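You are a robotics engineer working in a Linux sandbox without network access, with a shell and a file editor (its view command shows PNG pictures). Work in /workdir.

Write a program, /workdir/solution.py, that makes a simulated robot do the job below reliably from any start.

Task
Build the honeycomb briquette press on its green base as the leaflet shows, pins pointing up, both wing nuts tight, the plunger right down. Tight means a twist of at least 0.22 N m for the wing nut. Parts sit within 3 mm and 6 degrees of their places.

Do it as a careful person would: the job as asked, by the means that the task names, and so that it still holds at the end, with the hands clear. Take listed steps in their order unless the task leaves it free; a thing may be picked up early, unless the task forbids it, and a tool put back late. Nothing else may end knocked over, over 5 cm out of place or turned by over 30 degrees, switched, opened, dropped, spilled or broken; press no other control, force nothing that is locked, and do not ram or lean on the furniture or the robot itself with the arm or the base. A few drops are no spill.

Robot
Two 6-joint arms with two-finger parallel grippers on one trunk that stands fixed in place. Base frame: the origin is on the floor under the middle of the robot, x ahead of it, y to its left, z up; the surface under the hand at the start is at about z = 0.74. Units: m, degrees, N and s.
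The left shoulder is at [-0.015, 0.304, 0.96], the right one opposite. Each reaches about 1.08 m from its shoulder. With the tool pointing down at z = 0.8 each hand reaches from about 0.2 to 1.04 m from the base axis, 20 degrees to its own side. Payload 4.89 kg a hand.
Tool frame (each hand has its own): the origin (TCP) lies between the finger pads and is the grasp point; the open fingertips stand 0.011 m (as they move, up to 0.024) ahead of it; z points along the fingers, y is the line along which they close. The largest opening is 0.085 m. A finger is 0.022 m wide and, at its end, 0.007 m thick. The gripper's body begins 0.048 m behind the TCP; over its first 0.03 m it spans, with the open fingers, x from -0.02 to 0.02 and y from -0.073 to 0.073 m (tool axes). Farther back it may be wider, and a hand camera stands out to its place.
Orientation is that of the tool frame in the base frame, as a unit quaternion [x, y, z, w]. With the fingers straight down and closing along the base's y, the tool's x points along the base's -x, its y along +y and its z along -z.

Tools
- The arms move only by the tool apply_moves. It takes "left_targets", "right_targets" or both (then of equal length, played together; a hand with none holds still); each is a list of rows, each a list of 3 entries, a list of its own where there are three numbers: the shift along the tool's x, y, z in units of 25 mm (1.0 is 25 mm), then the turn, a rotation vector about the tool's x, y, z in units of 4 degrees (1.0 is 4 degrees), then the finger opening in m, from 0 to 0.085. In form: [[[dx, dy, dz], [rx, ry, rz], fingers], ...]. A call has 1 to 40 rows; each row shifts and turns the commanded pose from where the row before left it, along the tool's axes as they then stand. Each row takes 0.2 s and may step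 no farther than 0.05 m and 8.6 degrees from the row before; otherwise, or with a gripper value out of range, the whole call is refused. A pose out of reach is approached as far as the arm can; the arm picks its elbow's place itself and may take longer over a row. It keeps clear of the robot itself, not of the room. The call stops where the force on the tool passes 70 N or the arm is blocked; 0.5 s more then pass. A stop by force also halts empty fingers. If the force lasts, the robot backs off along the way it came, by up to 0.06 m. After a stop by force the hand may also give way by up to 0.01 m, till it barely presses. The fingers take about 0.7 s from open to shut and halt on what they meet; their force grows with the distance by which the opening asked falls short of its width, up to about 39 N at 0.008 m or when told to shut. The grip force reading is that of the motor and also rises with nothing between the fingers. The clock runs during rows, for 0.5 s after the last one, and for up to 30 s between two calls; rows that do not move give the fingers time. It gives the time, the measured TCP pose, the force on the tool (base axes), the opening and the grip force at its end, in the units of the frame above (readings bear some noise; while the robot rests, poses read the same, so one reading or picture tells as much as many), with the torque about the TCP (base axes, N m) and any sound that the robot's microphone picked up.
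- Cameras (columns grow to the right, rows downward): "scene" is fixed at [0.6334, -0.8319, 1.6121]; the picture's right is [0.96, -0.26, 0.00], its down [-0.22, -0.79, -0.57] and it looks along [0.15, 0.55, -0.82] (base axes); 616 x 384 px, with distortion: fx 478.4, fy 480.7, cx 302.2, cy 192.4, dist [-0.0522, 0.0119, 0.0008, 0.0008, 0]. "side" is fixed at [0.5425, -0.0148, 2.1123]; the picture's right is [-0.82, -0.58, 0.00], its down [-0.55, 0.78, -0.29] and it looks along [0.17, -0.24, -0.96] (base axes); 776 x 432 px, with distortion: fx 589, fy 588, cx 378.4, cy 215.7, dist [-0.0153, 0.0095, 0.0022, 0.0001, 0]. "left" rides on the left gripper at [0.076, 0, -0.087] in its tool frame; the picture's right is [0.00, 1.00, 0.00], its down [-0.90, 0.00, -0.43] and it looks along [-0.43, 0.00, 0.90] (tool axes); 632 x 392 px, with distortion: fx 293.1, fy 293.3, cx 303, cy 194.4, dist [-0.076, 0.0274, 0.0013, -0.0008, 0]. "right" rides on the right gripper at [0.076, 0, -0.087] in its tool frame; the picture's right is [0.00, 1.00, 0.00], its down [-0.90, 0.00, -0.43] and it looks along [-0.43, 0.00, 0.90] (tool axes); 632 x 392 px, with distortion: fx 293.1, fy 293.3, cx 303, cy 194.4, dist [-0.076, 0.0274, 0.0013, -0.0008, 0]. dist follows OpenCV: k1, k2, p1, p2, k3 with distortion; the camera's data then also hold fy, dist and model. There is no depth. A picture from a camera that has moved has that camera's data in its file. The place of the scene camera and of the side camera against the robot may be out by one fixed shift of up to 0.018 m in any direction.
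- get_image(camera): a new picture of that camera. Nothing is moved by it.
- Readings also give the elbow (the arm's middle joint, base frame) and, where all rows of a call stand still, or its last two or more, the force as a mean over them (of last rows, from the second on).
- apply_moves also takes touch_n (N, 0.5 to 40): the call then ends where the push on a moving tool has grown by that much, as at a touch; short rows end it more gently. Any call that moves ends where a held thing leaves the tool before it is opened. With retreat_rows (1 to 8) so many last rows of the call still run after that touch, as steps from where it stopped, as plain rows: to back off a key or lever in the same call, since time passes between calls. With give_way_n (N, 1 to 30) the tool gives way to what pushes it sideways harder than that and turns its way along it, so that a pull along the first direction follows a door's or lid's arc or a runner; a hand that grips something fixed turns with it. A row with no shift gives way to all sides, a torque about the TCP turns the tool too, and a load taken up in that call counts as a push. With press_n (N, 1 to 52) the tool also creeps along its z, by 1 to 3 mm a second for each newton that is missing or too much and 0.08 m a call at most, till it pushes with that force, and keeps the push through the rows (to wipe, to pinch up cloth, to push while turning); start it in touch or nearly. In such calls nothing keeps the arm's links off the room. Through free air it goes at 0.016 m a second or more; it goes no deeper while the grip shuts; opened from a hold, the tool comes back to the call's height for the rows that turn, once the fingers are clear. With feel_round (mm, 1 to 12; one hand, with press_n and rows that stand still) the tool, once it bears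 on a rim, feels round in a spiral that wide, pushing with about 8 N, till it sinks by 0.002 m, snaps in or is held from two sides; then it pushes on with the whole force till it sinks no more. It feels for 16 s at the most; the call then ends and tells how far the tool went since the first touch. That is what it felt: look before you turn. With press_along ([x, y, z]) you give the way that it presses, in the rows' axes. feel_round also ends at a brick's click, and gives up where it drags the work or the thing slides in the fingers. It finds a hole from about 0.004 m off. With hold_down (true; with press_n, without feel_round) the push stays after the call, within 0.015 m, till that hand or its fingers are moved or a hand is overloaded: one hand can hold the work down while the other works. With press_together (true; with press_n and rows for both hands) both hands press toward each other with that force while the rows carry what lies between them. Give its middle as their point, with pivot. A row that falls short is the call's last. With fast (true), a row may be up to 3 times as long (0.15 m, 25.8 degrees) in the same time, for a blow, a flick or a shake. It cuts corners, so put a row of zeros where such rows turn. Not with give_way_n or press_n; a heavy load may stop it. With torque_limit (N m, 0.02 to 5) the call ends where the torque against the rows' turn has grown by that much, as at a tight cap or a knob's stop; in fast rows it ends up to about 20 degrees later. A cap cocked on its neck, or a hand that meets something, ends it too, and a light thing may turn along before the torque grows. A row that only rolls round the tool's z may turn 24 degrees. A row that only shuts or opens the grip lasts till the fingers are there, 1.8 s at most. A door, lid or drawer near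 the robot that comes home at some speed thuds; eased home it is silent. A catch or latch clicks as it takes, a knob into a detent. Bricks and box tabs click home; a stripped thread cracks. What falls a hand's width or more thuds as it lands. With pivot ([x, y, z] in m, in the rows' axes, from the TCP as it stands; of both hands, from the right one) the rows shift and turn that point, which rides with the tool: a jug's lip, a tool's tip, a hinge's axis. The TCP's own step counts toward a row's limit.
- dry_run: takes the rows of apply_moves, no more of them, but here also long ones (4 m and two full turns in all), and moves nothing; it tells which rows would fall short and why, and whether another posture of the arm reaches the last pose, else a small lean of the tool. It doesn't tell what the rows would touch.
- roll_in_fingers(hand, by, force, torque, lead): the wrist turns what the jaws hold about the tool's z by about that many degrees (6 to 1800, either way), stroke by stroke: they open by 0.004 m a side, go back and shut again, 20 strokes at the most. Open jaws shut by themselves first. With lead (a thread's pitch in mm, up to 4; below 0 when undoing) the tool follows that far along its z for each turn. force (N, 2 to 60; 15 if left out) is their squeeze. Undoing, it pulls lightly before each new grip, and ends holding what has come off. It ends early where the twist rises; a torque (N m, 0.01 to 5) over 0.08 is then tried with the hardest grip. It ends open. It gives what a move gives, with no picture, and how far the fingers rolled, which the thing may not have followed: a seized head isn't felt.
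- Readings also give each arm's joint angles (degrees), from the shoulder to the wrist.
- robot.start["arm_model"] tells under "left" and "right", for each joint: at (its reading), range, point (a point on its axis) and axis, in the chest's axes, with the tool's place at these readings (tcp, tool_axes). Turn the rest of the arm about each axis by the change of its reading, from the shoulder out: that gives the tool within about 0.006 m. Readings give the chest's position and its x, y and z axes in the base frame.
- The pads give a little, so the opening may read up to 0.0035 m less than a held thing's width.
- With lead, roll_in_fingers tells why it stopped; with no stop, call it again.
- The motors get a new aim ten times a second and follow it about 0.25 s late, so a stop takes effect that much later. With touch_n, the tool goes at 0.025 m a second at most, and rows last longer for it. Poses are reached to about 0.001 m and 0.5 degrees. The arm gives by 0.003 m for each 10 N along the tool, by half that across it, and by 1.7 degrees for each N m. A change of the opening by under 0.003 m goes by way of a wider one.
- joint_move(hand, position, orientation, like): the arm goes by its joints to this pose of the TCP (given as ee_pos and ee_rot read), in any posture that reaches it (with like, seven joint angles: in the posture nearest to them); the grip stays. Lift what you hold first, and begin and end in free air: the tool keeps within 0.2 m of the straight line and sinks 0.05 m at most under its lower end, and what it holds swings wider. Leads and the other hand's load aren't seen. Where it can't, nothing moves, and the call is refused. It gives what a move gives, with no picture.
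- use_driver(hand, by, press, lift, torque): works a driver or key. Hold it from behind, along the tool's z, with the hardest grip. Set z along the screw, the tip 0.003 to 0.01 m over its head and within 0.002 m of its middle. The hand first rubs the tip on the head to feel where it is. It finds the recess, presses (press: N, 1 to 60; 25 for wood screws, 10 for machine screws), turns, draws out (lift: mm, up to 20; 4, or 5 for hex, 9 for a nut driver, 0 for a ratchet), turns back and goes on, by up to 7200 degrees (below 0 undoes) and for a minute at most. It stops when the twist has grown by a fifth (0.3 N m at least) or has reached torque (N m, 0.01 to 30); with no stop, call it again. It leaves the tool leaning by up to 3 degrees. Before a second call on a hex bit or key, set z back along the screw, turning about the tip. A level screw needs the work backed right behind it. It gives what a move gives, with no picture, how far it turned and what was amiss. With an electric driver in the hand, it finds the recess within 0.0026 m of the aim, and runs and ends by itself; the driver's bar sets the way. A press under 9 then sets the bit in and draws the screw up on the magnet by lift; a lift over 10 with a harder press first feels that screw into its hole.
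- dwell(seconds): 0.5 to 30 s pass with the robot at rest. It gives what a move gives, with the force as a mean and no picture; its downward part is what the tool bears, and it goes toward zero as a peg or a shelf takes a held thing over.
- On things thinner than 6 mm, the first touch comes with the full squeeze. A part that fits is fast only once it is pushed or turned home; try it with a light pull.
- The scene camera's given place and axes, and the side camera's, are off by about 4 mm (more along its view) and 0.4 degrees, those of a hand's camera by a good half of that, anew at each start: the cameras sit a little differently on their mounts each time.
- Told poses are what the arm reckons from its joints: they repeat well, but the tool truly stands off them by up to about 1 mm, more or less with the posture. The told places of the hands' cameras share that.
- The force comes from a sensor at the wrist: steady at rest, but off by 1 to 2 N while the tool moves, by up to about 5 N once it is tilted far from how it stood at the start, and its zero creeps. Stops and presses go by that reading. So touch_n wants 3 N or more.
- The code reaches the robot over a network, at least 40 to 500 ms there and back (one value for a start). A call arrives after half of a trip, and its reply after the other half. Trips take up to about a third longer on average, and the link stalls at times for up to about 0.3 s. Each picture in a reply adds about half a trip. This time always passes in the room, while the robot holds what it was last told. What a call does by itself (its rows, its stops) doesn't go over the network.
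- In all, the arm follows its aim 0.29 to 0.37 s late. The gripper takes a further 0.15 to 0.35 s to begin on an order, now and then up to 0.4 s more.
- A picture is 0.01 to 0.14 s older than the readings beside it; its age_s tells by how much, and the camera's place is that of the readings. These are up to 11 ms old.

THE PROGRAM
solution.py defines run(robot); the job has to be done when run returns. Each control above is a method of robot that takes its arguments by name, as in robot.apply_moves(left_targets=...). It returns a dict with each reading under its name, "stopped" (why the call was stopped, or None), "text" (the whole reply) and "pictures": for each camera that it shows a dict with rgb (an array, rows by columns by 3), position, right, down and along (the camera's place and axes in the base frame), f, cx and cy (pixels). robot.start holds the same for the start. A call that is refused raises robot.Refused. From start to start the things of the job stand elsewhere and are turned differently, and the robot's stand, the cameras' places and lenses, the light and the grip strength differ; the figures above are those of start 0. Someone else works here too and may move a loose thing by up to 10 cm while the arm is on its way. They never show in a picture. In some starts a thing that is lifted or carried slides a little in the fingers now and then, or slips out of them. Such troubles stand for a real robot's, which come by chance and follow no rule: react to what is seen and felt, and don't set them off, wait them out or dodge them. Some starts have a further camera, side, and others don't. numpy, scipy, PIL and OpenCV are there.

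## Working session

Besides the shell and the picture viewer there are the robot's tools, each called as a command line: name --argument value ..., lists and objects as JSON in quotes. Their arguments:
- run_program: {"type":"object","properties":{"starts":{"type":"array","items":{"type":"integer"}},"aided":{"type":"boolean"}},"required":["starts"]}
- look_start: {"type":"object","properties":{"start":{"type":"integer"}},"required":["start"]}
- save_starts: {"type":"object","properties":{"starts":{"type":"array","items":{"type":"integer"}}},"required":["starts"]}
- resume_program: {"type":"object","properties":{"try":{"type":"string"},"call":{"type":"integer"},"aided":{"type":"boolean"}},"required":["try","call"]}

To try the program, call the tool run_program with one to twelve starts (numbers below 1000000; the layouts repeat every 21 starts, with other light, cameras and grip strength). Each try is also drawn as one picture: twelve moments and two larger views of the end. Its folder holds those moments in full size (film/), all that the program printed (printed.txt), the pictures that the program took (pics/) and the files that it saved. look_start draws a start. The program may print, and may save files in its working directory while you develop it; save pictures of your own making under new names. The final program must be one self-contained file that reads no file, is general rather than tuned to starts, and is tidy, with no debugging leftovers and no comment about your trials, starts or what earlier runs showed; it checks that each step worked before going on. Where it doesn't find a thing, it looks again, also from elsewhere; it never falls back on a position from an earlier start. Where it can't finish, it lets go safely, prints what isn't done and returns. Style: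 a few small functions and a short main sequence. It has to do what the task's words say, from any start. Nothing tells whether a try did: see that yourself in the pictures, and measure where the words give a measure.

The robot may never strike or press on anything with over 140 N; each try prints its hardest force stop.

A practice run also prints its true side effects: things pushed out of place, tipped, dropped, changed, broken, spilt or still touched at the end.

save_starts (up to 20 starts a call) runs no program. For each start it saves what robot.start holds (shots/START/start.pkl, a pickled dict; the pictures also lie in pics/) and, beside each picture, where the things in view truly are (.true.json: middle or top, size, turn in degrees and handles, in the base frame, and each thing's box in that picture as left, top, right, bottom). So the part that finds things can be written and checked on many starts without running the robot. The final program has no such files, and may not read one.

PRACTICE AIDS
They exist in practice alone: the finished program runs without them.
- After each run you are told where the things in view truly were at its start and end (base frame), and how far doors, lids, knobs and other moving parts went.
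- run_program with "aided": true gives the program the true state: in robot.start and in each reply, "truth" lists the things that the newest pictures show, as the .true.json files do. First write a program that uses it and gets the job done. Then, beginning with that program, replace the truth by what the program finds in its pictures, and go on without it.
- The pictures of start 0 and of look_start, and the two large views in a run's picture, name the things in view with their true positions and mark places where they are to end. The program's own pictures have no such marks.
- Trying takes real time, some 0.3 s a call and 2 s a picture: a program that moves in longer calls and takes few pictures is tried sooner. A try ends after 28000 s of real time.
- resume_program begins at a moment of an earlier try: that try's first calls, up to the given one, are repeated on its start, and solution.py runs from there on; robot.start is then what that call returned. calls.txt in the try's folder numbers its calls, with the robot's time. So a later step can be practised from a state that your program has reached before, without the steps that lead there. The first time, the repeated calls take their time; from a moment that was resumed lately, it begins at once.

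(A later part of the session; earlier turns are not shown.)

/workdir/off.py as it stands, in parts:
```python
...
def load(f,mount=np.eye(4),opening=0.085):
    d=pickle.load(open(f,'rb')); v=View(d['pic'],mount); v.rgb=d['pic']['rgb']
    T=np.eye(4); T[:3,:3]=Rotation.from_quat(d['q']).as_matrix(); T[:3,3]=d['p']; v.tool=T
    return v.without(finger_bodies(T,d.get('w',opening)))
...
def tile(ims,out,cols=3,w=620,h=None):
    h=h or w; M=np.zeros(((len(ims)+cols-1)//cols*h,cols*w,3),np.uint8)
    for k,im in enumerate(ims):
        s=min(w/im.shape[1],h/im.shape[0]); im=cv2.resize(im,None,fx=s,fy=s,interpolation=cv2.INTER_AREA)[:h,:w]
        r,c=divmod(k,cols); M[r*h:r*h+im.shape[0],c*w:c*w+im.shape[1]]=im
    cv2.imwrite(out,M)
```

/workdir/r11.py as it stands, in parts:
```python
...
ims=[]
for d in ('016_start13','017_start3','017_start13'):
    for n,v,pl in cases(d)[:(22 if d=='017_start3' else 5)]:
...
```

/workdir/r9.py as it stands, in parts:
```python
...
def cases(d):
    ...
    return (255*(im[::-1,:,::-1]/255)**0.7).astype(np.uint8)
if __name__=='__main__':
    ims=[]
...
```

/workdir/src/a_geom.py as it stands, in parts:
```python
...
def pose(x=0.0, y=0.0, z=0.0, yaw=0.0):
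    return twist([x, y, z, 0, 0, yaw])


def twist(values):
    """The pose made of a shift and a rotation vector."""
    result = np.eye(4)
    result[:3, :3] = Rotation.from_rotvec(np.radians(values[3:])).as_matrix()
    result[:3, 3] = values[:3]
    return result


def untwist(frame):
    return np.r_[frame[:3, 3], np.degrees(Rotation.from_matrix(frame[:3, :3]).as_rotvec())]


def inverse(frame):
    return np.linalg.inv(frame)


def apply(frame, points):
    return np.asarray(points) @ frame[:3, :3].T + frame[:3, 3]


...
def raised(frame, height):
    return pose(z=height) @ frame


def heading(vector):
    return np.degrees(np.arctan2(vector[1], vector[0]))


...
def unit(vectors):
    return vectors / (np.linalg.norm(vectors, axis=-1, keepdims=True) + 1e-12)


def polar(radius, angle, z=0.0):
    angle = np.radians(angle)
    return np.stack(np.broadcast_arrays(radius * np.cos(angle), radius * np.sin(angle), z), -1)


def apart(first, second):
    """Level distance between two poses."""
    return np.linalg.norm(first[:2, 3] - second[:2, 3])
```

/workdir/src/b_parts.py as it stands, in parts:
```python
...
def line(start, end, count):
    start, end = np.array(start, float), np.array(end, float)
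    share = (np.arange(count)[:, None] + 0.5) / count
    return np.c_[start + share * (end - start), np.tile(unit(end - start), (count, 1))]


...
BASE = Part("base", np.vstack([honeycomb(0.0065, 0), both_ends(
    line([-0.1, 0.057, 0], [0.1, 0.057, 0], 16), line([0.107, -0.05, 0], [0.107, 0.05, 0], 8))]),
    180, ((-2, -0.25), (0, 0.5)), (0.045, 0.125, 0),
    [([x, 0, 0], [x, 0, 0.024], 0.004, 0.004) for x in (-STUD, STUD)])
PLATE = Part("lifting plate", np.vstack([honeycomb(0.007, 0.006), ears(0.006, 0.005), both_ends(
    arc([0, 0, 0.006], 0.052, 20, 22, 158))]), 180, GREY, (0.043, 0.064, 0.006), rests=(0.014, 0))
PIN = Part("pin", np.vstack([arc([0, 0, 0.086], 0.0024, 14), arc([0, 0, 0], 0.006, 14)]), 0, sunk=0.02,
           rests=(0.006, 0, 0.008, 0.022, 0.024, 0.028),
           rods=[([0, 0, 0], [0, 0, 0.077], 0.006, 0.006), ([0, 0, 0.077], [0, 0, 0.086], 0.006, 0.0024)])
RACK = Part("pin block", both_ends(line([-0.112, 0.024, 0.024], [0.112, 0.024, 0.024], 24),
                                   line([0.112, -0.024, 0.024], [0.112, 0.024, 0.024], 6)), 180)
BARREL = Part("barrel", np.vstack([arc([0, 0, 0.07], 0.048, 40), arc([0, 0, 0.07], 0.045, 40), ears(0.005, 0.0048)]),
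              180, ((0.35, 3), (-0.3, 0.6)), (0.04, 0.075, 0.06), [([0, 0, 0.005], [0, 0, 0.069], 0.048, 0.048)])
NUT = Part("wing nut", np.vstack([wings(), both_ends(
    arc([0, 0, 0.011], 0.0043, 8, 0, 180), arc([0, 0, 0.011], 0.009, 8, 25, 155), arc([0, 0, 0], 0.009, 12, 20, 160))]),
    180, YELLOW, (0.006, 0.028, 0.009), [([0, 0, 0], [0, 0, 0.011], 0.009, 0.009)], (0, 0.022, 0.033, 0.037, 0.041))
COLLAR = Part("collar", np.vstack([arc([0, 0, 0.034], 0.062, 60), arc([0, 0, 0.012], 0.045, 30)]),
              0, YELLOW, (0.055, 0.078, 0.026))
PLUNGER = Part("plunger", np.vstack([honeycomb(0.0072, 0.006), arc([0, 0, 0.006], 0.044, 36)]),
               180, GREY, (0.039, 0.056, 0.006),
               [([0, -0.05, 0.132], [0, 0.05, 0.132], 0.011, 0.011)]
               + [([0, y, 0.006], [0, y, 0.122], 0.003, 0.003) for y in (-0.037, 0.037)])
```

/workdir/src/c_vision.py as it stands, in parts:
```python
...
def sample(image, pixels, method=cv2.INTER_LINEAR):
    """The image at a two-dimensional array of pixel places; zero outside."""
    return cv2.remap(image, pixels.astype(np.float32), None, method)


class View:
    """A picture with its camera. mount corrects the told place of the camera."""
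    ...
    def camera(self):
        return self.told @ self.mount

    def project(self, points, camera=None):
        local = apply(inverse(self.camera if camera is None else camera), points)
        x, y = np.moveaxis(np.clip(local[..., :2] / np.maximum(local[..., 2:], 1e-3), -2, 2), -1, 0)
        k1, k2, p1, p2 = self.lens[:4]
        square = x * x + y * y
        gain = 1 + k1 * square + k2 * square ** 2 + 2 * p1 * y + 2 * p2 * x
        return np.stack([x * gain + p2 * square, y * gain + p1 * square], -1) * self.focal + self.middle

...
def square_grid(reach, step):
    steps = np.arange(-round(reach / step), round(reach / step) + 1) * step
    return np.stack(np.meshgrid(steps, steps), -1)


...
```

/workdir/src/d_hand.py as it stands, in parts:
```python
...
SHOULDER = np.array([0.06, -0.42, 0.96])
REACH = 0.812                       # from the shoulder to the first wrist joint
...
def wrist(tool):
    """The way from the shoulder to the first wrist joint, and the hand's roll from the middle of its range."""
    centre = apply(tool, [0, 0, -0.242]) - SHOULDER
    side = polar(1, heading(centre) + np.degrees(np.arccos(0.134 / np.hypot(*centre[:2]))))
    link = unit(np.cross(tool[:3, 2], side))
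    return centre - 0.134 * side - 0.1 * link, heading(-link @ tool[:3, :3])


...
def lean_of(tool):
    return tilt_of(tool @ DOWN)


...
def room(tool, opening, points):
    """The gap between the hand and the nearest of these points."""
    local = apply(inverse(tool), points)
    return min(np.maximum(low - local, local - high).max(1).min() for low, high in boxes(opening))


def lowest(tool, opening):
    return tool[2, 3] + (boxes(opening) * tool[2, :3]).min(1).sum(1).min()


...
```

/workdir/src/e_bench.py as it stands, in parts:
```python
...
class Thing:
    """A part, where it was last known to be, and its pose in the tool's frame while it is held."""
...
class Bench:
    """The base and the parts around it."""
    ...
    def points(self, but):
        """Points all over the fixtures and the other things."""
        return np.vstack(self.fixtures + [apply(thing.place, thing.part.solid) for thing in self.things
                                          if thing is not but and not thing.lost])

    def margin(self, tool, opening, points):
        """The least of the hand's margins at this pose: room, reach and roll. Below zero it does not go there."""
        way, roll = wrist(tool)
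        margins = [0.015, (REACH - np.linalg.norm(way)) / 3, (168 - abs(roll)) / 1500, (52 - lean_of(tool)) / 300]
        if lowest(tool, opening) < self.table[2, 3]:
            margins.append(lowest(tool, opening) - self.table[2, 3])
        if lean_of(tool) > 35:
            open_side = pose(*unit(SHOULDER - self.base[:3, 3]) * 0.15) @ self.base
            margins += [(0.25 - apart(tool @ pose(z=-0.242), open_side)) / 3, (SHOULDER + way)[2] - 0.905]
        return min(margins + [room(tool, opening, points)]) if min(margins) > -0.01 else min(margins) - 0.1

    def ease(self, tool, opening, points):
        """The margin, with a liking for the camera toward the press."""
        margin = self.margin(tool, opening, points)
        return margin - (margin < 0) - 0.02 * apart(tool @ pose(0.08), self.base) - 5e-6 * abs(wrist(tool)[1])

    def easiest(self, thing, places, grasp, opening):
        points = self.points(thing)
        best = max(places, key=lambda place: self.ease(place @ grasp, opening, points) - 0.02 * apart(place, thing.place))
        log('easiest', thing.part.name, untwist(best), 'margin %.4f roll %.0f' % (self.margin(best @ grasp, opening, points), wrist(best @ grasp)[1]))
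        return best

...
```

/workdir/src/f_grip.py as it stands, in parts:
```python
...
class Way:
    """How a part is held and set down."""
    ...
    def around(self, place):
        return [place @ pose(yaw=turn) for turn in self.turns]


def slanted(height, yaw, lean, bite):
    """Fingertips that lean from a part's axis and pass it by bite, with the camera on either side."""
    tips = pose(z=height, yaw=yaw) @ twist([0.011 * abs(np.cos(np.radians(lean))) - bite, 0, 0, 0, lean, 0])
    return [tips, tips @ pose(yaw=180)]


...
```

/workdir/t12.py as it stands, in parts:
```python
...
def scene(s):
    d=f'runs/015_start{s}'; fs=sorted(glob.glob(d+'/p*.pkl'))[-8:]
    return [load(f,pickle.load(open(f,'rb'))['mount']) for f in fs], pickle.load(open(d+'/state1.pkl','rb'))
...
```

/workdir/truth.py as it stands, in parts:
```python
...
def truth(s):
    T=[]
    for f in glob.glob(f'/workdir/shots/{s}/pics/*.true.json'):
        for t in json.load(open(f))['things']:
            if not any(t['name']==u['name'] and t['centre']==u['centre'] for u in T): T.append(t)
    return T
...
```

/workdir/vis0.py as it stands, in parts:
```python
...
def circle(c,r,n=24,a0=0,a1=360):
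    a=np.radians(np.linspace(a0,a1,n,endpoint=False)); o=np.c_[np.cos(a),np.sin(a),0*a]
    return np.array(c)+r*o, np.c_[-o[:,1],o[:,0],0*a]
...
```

```bash
cd /workdir && cat > r12.py <<'E'
from r9 import *
def strips(v,pl):
    eye=unit(v.camera[:3,3]-apply(pl,PIN.middle)); side=unit(np.cross(pl[:3,2],eye))
    s=np.arange(-0.016,0.102,0.0004); t=np.arange(-0.012,0.0121,0.0004)
    P=pl[:3,3]+s[:,None,None]*pl[:3,2]+t[None,:,None]*side
    px=v.project(P); L=sample(v.light,px); fr=sample(v.free,px)
    w=L[...,0]-L[...,2]; w=w/np.percentile(w,80)
    a=(255*(sample(v.rgb.astype(np.float32),px)[::-1,:,::-1]/255)**0.7).astype(np.uint8)
    b=(np.clip(w*200+40,0,255)*fr)[::-1].astype(np.uint8)
    return np.hstack([a,np.dstack([b]*3)])
if __name__=='__main__':
    ims=[]
    for d in ('016_start13','017_start3','017_start13'):
        C=cases(d)
        for n,v,pl in (C[:22:3] if d=='017_start3' else C[:1] if d=='016_start13' else C[:4:2]):
            im=cv2.resize(strips(v,pl),None,fx=1.6,fy=1.6,interpolation=cv2.INTER_CUBIC); cv2.putText(im,str(n),(2,240),0,0.5,(0,255,255),1); ims.append(im)
    tile(ims,'v/a.png',6,200,476)
E
OMP_NUM_THREADS=1 python3 r12.py; cat r11.py | head -20
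```

```text
from r9 import *
ims=[]
for d in ('016_start13','017_start3','017_start13'):
    for n,v,pl in cases(d)[:(22 if d=='017_start3' else 5)]:
        if n in (91,94,111,141,144,161,164,207,224,254,271,237,261,155,203): continue
        side=unit(np.cross(pl[:3,2],[0,0,1]))
        cells=pl[:3,3]+np.arange(-0.018,0.1041,0.0005)[:,None,None]*pl[:3,2]+np.arange(-0.018,0.0181,0.0005)[:,None]*side
        g=-sample(v.tint,v.project(cells)).sum(2); lo,hi=np.percentile(g,[40,88])
        im=cv2.cvtColor((np.clip((g-lo)/(hi-lo)*0.6+0.2,0,1)*255).astype(np.uint8)[::-1],cv2.COLOR_GRAY2BGR); cv2.putText(im,str(n),(2,120),0,0.4,(0,255,255),1); ims.append(im)
tile(ims,'v/a.png',15,120,400)
```

View /workdir/v/a.png

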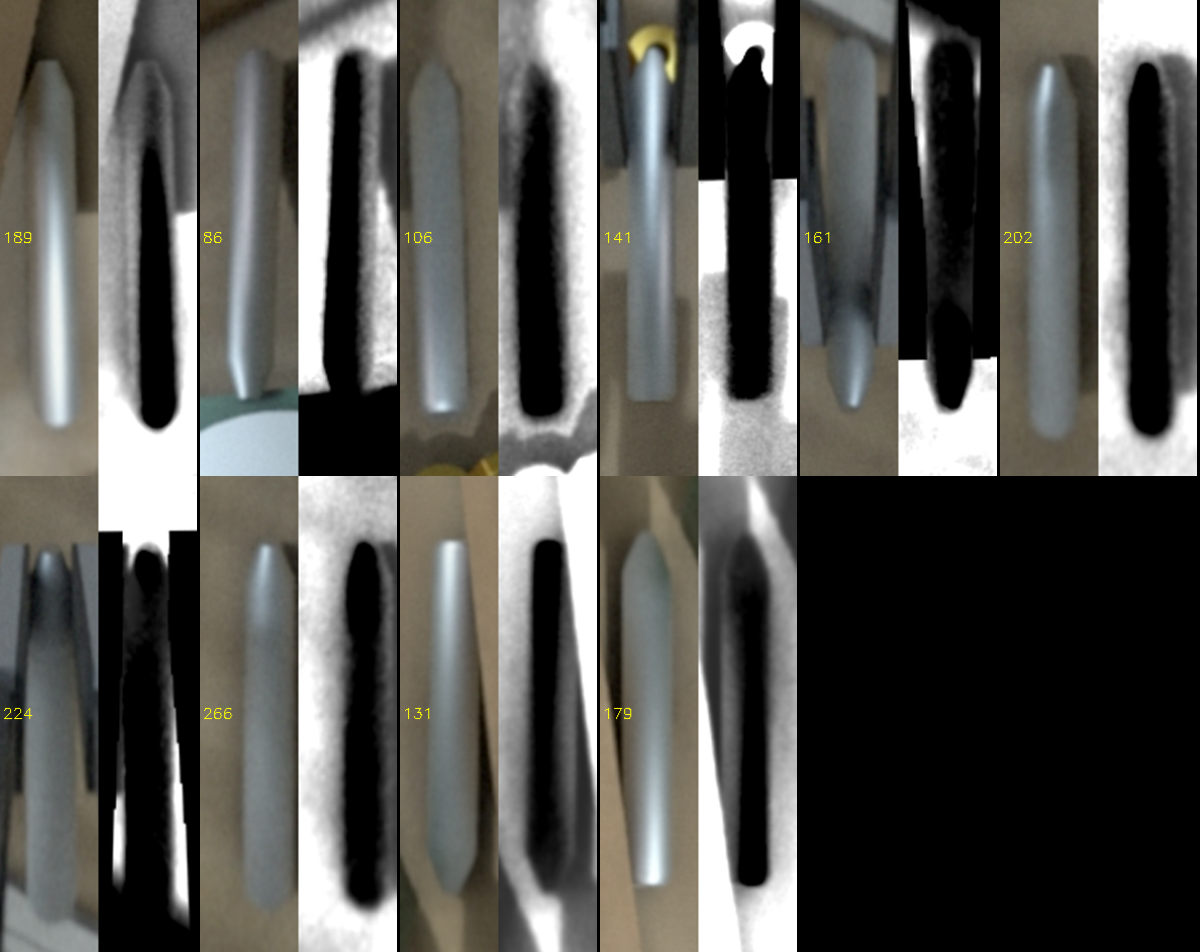

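```bash
cd /workdir && cp -r src src_v5 && cat truth.py && python3 -c "
from truth import truth
for t in truth(3): print({k:v for k,v in t.items() if k not in ('box',)})
" | cut -c1-200 | head -30
```

```text
import json,glob
def truth(s):
    T=[]
    for f in glob.glob(f'/workdir/shots/{s}/pics/*.true.json'):
        for t in json.load(open(f))['things']:
            if not any(t['name']==u['name'] and t['centre']==u['centre'] for u in T): T.append(t)
    return T
if __name__=='__main__':
    names=set()
    for s in range(20):
        T=truth(s); names|={t['name'] for t in T}
    print(names)
    for n in ['lifting plate','red press barrel','yellow filling collar','black plunger','wing nut']:
        print(n)
        for s in range(20):
            print('  ',s,[(t['centre'],t['yaw'],t['tilt']) for t in truth(s) if t['name']==n])
    for s in range(20):
        P=sorted([(t['centre'],t['yaw']) for t in truth(s) if t['name']=='core pin'])
        print(s,len(P),P[0],P[-1])
{'name': 'lifting plate', 'centre': [0.889, -0.197, 0.757], 'size': [0.206, 0.103, 0.006], 'yaw': -44.0, 'tilt': 0, 'foot_top_z': [0.754, 0.76]}
{'name': 'core pin', 'centre': [0.742, -0.182, 0.789], 'size': [0.012, 0.012, 0.086], 'yaw': -129.0, 'tilt': 0, 'foot_top_z': [0.746, 0.832]}
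{'name': 'core pin', 'centre': [0.722, -0.207, 0.789], 'size': [0.012, 0.012, 0.086], 'yaw': -129.0, 'tilt': 0, 'foot_top_z': [0.746, 0.832]}
{'name': 'core pin', 'centre': [0.702, -0.232, 0.789], 'size': [0.012, 0.012, 0.086], 'yaw': -129.0, 'tilt': 0, 'foot_top_z': [0.746, 0.832]}
{'name': 'core pin', 'centre': [0.681, -0.257, 0.789], 'size': [0.012, 0.012, 0.086], 'yaw': -129.0, 'tilt': 0, 'foot_top_z': [0.746, 0.832]}
{'name': 'core pin', 'centre': [0.661, -0.282, 0.789], 'size': [0.012, 0.012, 0.086], 'yaw': -129.0, 'tilt': 0, 'foot_top_z': [0.746, 0.832]}
{'name': 'core pin', 'centre': [0.641, -0.307, 0.789], 'size': [0.012, 0.012, 0.086], 'yaw': -129.0, 'tilt': 0, 'foot_top_z': [0.746, 0.832]}
{'name': 'core pin', 'centre': [0.621, -0.331, 0.789], 'size': [0.012, 0.012, 0.086], 'yaw': -129.0, 'tilt': 0, 'foot_top_z': [0.746, 0.832]}
{'name': 'red press barrel', 'centre': [0.628, -0.49, 0.775], 'size': [0.206, 0.096, 0.07], 'yaw': -57.0, 'tilt': 0, 'foot_top_z': [0.74, 0.81]}
{'name': 'yellow filling collar', 'centre': [1.019, -0.331, 0.757], 'size': [0.124, 0.124, 0.034], 'yaw': -134.0, 'tilt': 0, 'foot_top_z': [0.74, 0.774]}
{'name': 'black plunger', 'centre': [0.793, -0.61, 0.811], 'size': [0.088, 0.1, 0.143], 'yaw': 23.0, 'tilt': 0, 'foot_top_z': [0.74, 0.883]}
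{'name': 'wing nut', 'centre': [0.899, -0.498, 0.752], 'size': [0.036, 0.018, 0.024], 'yaw': -18.0, 'tilt': 0, 'foot_top_z': [0.74, 0.764]}
{'name': 'wing nut', 'centre': [0.883, -0.427, 0.752], 'size': [0.036, 0.018, 0.024], 'yaw': -127.0, 'tilt': 0, 'foot_top_z': [0.74, 0.764]}
{'name': 'red geared roller', 'centre': [0.409, -0.523, 0.769], 'size': [0.042, 0.042, 0.181], 'yaw': -45.0, 'tilt': 90, 'foot_top_z': [0.745, 0.792]}
{'name': 'white geared roller', 'centre': [0.472, -0.57, 0.769], 'size': [0.042, 0.042, 0.158], 'yaw': 135.0, 'tilt': 90, 'foot_top_z': [0.745, 0.792]}
{'name': 'roller cradle', 'centre': [0.441, -0.546, 0.746], 'size': [0.08, 0.124, 0.012], 'yaw': -135.0, 'tilt': 0, 'foot_top_z': [0.74, 0.752]}
```

View /workdir/start0/pics/000_scene.png

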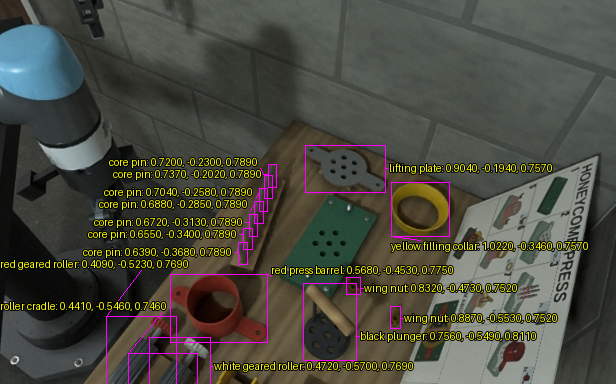

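```bash
cd /workdir && cat > p0.py <<'E'
# plan-only bench from the true layout
import pickle,glob,sys,time
for f in sorted(glob.glob('/workdir/src/*.py')): exec(compile(open(f).read(),f,'exec'))
np.set_printoptions(precision=3,suppress=True,linewidth=170)
from truth import truth
LOG=[]
def log(*a): LOG.append(a)
def mm(T): return untwist(T)
BASES=np.array([(0.778,-0.410),(0.813,-0.375),(0.849,-0.339)])
def bench_of(S):
    T=truth(S); b=Bench.__new__(Bench)
    b.base=pickle.load(open('bases.pkl','rb'))[S]; b.table=raised(b.base,-0.022)
    def at(t,d=0): return pose(*t['centre'][:2],t['foot_top_z'][0],t['yaw']+d)
    N={'lifting plate':PLATE,'red press barrel':BARREL,'yellow filling collar':COLLAR,'black plunger':PLUNGER,'wing nut':NUT,'core pin':PIN}
    b.things=[Thing(p,at(t),False) for n,p in N.items() for t in T if t['name']==n]
    b.plate,b.barrel,b.collar,b.plunger=b.things[:4]; b.nuts=[t for t in b.things if t.part is NUT]; b.pins=[t for t in b.things if t.part is PIN]
    P=np.array([t.place[:3,3] for t in b.pins]); P=P[P[:,0].argsort()]
    b.rack=pose(*(P[0]+P[-1])[:2]/2,b.table[2,3],heading(P[-1]-P[0]))
    b.fixtures=[apply(b.base,BASE.solid),apply(raised(b.plate.place,-0.006),PLATE.solid),apply(b.rack,RACK.solid)]
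    b.plate.place=b.base.copy()
    return b
E
python3 - <<'E'
import json,glob
from truth import truth
print(set(t['name'] for s in range(20) for t in truth(s)))
d=json.load(open(glob.glob('shots/3/pics/*scene.true.json')[0])); print([k for k in d]); print(str({k:v for k,v in d.items() if k!='things'})[:600])
E
cat lay.py | head -30
```

```text
{'white geared roller', 'red geared roller', 'core pin', 'yellow guard plate', 'red press barrel', 'yellow filling collar', 'roller cradle', 'lifting plate', 'black plunger', 'wing nut'}
['time_s', 'things']
{'time_s': 0.0}
from off import *
import itertools
BASES=[(0.778,-0.410),(0.813,-0.375),(0.849,-0.339)]
ims=[]; L={}
for s in range(20):
    T=truth(s)
    st=pickle.load(open(f'shots/{s}/start.pkl','rb'))
    views=[View(p) for p in st['pictures'].values()]
    cells,sc=colour_map(views,BASE,pose(0.6,-0.2,0.762),0.7); b=cells.reshape(-1,2)[sc.argmax()]
    b=min(BASES,key=lambda q:np.hypot(*(b-q))); B=pose(*b,0.74,45)
    im=np.full((460,620,3),255,np.uint8); px=lambda p:(int(310+p[0]*800),int(200-p[1]*800))
    def rect(P,a,b,c): cv2.polylines(im,[np.array([px(q) for q in apply(P,[[a,b,0],[-a,b,0],[-a,-b,0],[a,-b,0]])])],True,c,1)
    rect(np.eye(4),.107,.057,(0,150,0)); cv2.circle(im,px((0,0)),int(.048*800),(0,0,255),1)
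    L[s]=[]
    for t in T:
        P=inverse(B)@pose(*t['centre'],t['yaw']); n=t['name']; L[s].append((n,P,t['size']))
        if n=='wing nut': rect(P,.018,.004,(0,140,255)); rect(P,.02,.063,(200,200,200))
        elif n=='black plunger': cv2.circle(im,px(P[:2,3]),int(.044*800),(0,0,0),1); rect(P,.011,.05,(0,80,160))
        elif 'collar' in n: cv2.circle(im,px(P[:2,3]),int(.062*800),(0,200,200),1)
        elif t['tilt']==90 and 'roll' in n: rect(P,t['size'][2]/2,.02,(200,0,200))
        else: rect(P,t['size'][0]/2,t['size'][1]/2,(120,120,120) if 'barrel' not in n else (0,0,255))
        if 'leaf' in n and s<3: print(s,t,untwist(P))
    cv2.putText(im,str(s),(5,25),0,.8,(0,0,0)); cv2.circle(im,px(apply(inverse(B),[.06,-.42,0])*[.4,.4,1]),5,(255,0,0),-1)
    ims.append(im)
pickle.dump(L,open('lay.pkl','wb'))
tile(ims,'v/a.png',cols=4,w=480,h=356)
```

```bash
cd /workdir && python3 - <<'E'
import pickle,numpy as np
from off import *
L=pickle.load(open('lay.pkl','rb')); out={}
for s in range(20):
    t=truth(s)[0]; n,P,_=L[s][0]
    B=pose(*t['centre'],t['yaw'])@inverse(P); out[s]=pose(*B[:2,3],0.762,45)
pickle.dump(out,open('bases.pkl','wb')); print([tuple(out[s][:2,3].round(3)) for s in range(4)])
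E
cat > p3.py <<'E'
from p0 import *
ims=[]
from off import tile
ways=[Way(tips,0.012,0.026,0.026) for h in (0.045,0.07) for tips in slanted(h,0,45,0.005)]
for S in range(0,20,2):
    b=bench_of(S); th=b.pins[3]; pts=b.points(th); tree=cKDTree(pts[:,:2])
    im=np.full((460,620,3),255,np.uint8); px=lambda p:(int(310+p[0]*1000),int(250-p[1]*1000))
    for q in apply(inverse(b.base),pts[::3]): cv2.circle(im,px(q),1,(170,170,170),-1)
    n=0
    for spot in square_grid(0.18,0.03).reshape(-1,2):
        if np.hypot(*spot)>0.19 or tree.query(apply(b.table,[*spot,0])[:2])[0]<0.012: continue
        for yaw in range(0,360,30):
            pl=b.table@pose(*spot,0.006,yaw)@twist([0,0,0,0,90,0])@pose(z=-0.043)
            if tree.query(apply(pl,PIN.surface)[:,:2])[0].min()<0.01: continue
            m=max(b.margin(p@w.grasp,0.026,pts) for w in ways for p in w.around(pl))
            cv2.line(im,px(spot),px(spot+polar(0.013,yaw)[:2]),(0,160,0) if m>0 else (200,200,255),2 if m>0 else 1); n+=m>0
    cv2.putText(im,f'{S} {n}',(5,25),0,.8,(0,0,0)); ims.append(im)
tile(ims,'v/a.png',cols=4,w=480,h=356)
E
time OMP_NUM_THREADS=1 python3 p3.py
```

```text
[(np.float64(0.813), np.float64(-0.375)), (np.float64(0.849), np.float64(-0.339)), (np.float64(0.813), np.float64(-0.375)), (np.float64(0.813), np.float64(-0.375))]
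real	0m12.679s
user	0m12.290s
sys	0m0.392s
```

View /workdir/v/a.png

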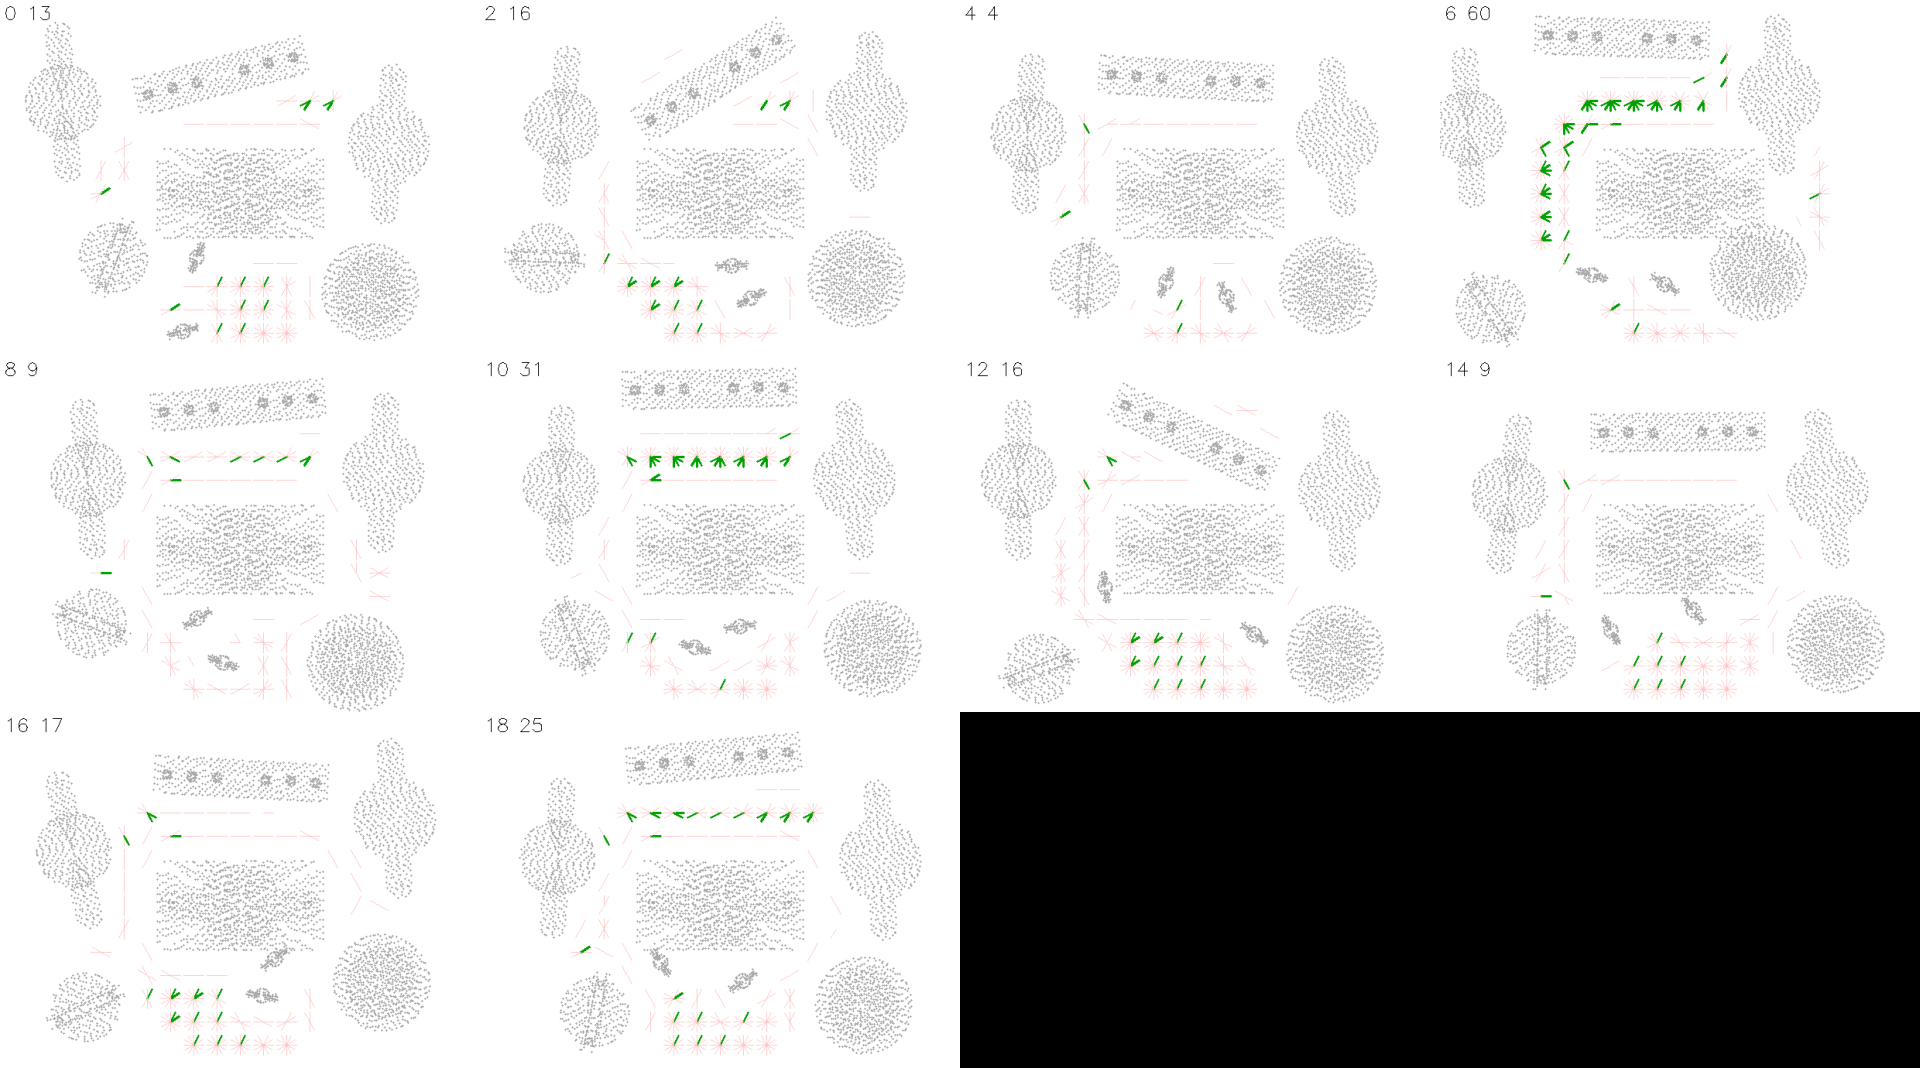

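```bash
cd /workdir && python3 - <<'E'
import pickle,cv2,numpy as np
from off import *
ims=[]
for s in (0,3):
    st=pickle.load(open(f'shots/{s}/start.pkl','rb'))
    for k in ('right','side'):
        if k in st['pictures']:
            im=st['pictures'][k]['rgb'][:,:,::-1]; im=(255*(im/255.)**0.75).astype(np.uint8).copy(); v=View(st['pictures'][k])
            for x in np.arange(0.2,0.9,0.1):
                for y in np.arange(-0.9,0,0.1):
                    u=v.project(np.array([x,y,0.74])).astype(int); cv2.circle(im,tuple(map(int,u)),2,(0,255,255) if abs(x-.5)+abs(y+.5)>.01 else (0,0,255),-1)
            ims.append(im)
tile(ims[:3],'v/a.png',3,660,400)
for s in (0,3,7): print([(t['name'],t['centre'],t['foot_top_z']) for t in truth(s) if 'roll' in t['name'] or 'guard' in t['name']])
E
```

```text
[('red geared roller', [0.409, -0.523, 0.769], [0.745, 0.792]), ('white geared roller', [0.472, -0.57, 0.769], [0.745, 0.792]), ('roller cradle', [0.441, -0.546, 0.746], [0.74, 0.752])]
[('red geared roller', [0.409, -0.523, 0.769], [0.745, 0.792]), ('white geared roller', [0.472, -0.57, 0.769], [0.745, 0.792]), ('roller cradle', [0.441, -0.546, 0.746], [0.74, 0.752])]
[('red geared roller', [0.409, -0.523, 0.769], [0.745, 0.792]), ('white geared roller', [0.472, -0.57, 0.769], [0.745, 0.792]), ('yellow guard plate', [0.545, -0.608, 0.781], [0.746, 0.816])]
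```

View /workdir/v/a.png

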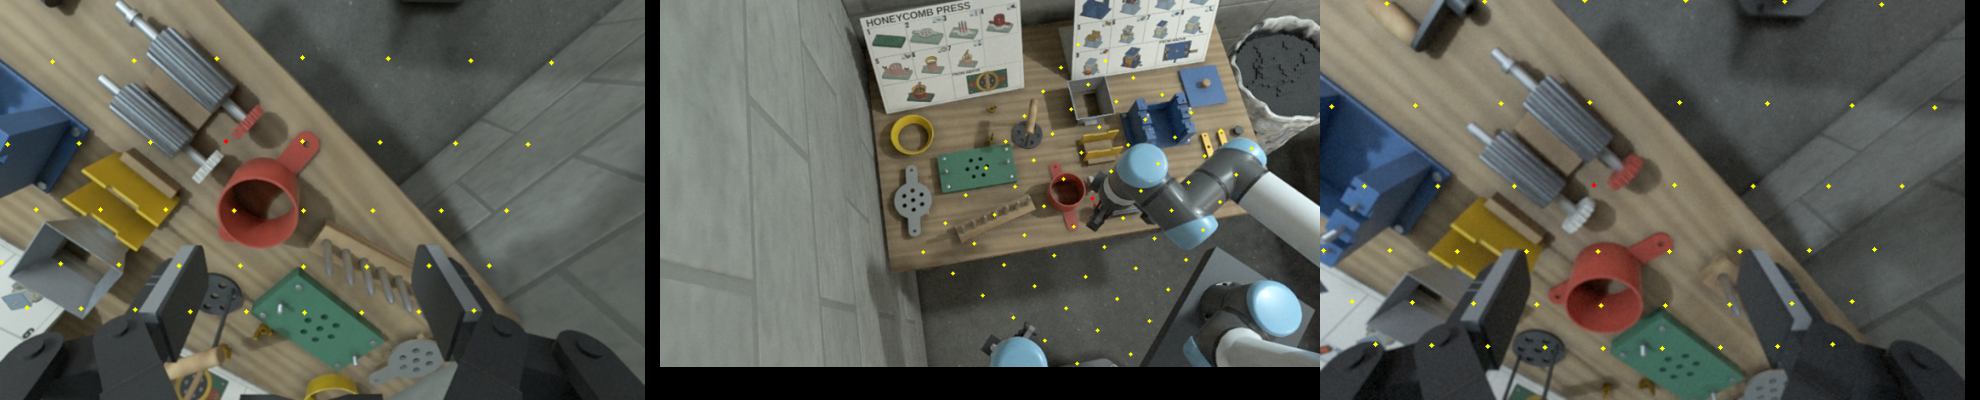

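```bash
cd /workdir && python3 - <<'E'
import re
p='src/e_bench.py'; s=open(p).read()
a=s.index('    def margin(self'); b=s.index('    def ease(self')
s=s[:a]+'''    def margin(self, tool, opening, points):
        """The least of the hand's margins at this pose: room, reach and roll. Below zero it does not go there."""
        way, roll = wrist(tool)
        margins = [0.015, (REACH - np.linalg.norm(way)) / 3, (168 - abs(roll)) / 1500, (65 - lean_of(tool)) / 300]
        if lowest(tool, opening) < self.table[2, 3]:
            margins.append(lowest(tool, opening) - self.table[2, 3])
        if lean_of(tool) > 25:
            margins += self.leaning_margins(tool, points)
        return min(margins + [room(tool, opening, points)]) if min(margins) > -0.01 else min(margins) - 0.1

    def leaning_margins(self, tool, points):
        """A leaning hand keeps its wrist over the parts or the robot's side, and low only toward the robot."""
        centre, way = self.base[:3, 3], wrist(tool)[0]
        joint = SHOULDER + way + polar(np.array([0, 0.07, 0.14]), heading(way) + 90)
        over = 0.25 - apart(tool @ pose(z=-0.242), pose(*centre + 0.15 * unit(SHOULDER - centre)))
        near = 0.22 - apart(pose(*joint[0]), pose(*centre - 0.25 * unit(centre * [1, 1, 0])))
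        height = joint[0, 2] - self.table[2, 3]
        gap = np.linalg.norm(points[::5, None] - joint, axis=2).min() - 0.06
        return [over / 3, max(height - 0.165, min(height - 0.085, near / 3)), gap]

'''+s[b:]
open(p,'w').write(s)
E
cat > p3.py <<'E'
from p0 import *
ims=[]
from off import tile
W={l:[Way(tips,0.012,0.026,0.016) for h in (0.05,0.07) for tips in slanted(h,0,l,0.005)] for l in (45,60)}
for S in range(0,20,2):
    b=bench_of(S); th=b.pins[3]; pts=b.points(th); tree=cKDTree(pts[:,:2])
    im=np.full((460,620,3),255,np.uint8); px=lambda p:(int(310+p[0]*1000),int(250-p[1]*1000))
    for q in apply(inverse(b.base),pts[::3]): cv2.circle(im,px(q),1,(170,170,170),-1)
    n=0; sm=[]
    for spot in square_grid(0.18,0.03).reshape(-1,2):
        g=tree.query(apply(b.table,[*spot,0])[:2])[0]
        if np.hypot(*spot)>0.19 or g<0.012: continue
        if g>0.025:
            M=[max(b.margin(p@w.grasp,0.016,pts) for w in W[l][2:] for p in [b.table@pose(*spot,0,y) for y in range(0,360,30)]) for l in (45,60)]
            sm.append(M)
            if M[1]>0: cv2.circle(im,px(spot),6,(0,0,255),1)
        for yaw in range(0,360,30):
            pl=b.table@pose(*spot,0.006,yaw)@twist([0,0,0,0,90,0])@pose(z=-0.043)
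            if tree.query(apply(pl,PIN.surface)[:,:2])[0].min()<0.01: continue
            m=[max(b.margin(p@w.grasp,0.026,pts) for w in W[l] for p in w.around(pl)) for l in (45,60)]
            cv2.line(im,px(spot),px(spot+polar(0.013,yaw)[:2]),(0,160,0) if m[0]>0 else (255,120,0) if m[1]>0 else (200,200,255),2 if max(m)>0 else 1); n+=max(m)>0
    cv2.putText(im,f'{S} {n} {(np.array(sm)>0).sum(0)}',(5,25),0,.8,(0,0,0)); ims.append(im)
tile(ims,'v/a.png',cols=4,w=480,h=356)
E
time OMP_NUM_THREADS=1 python3 p3.py
```

```text
real	1m32.588s
user	1m29.828s
sys	0m2.693s
```

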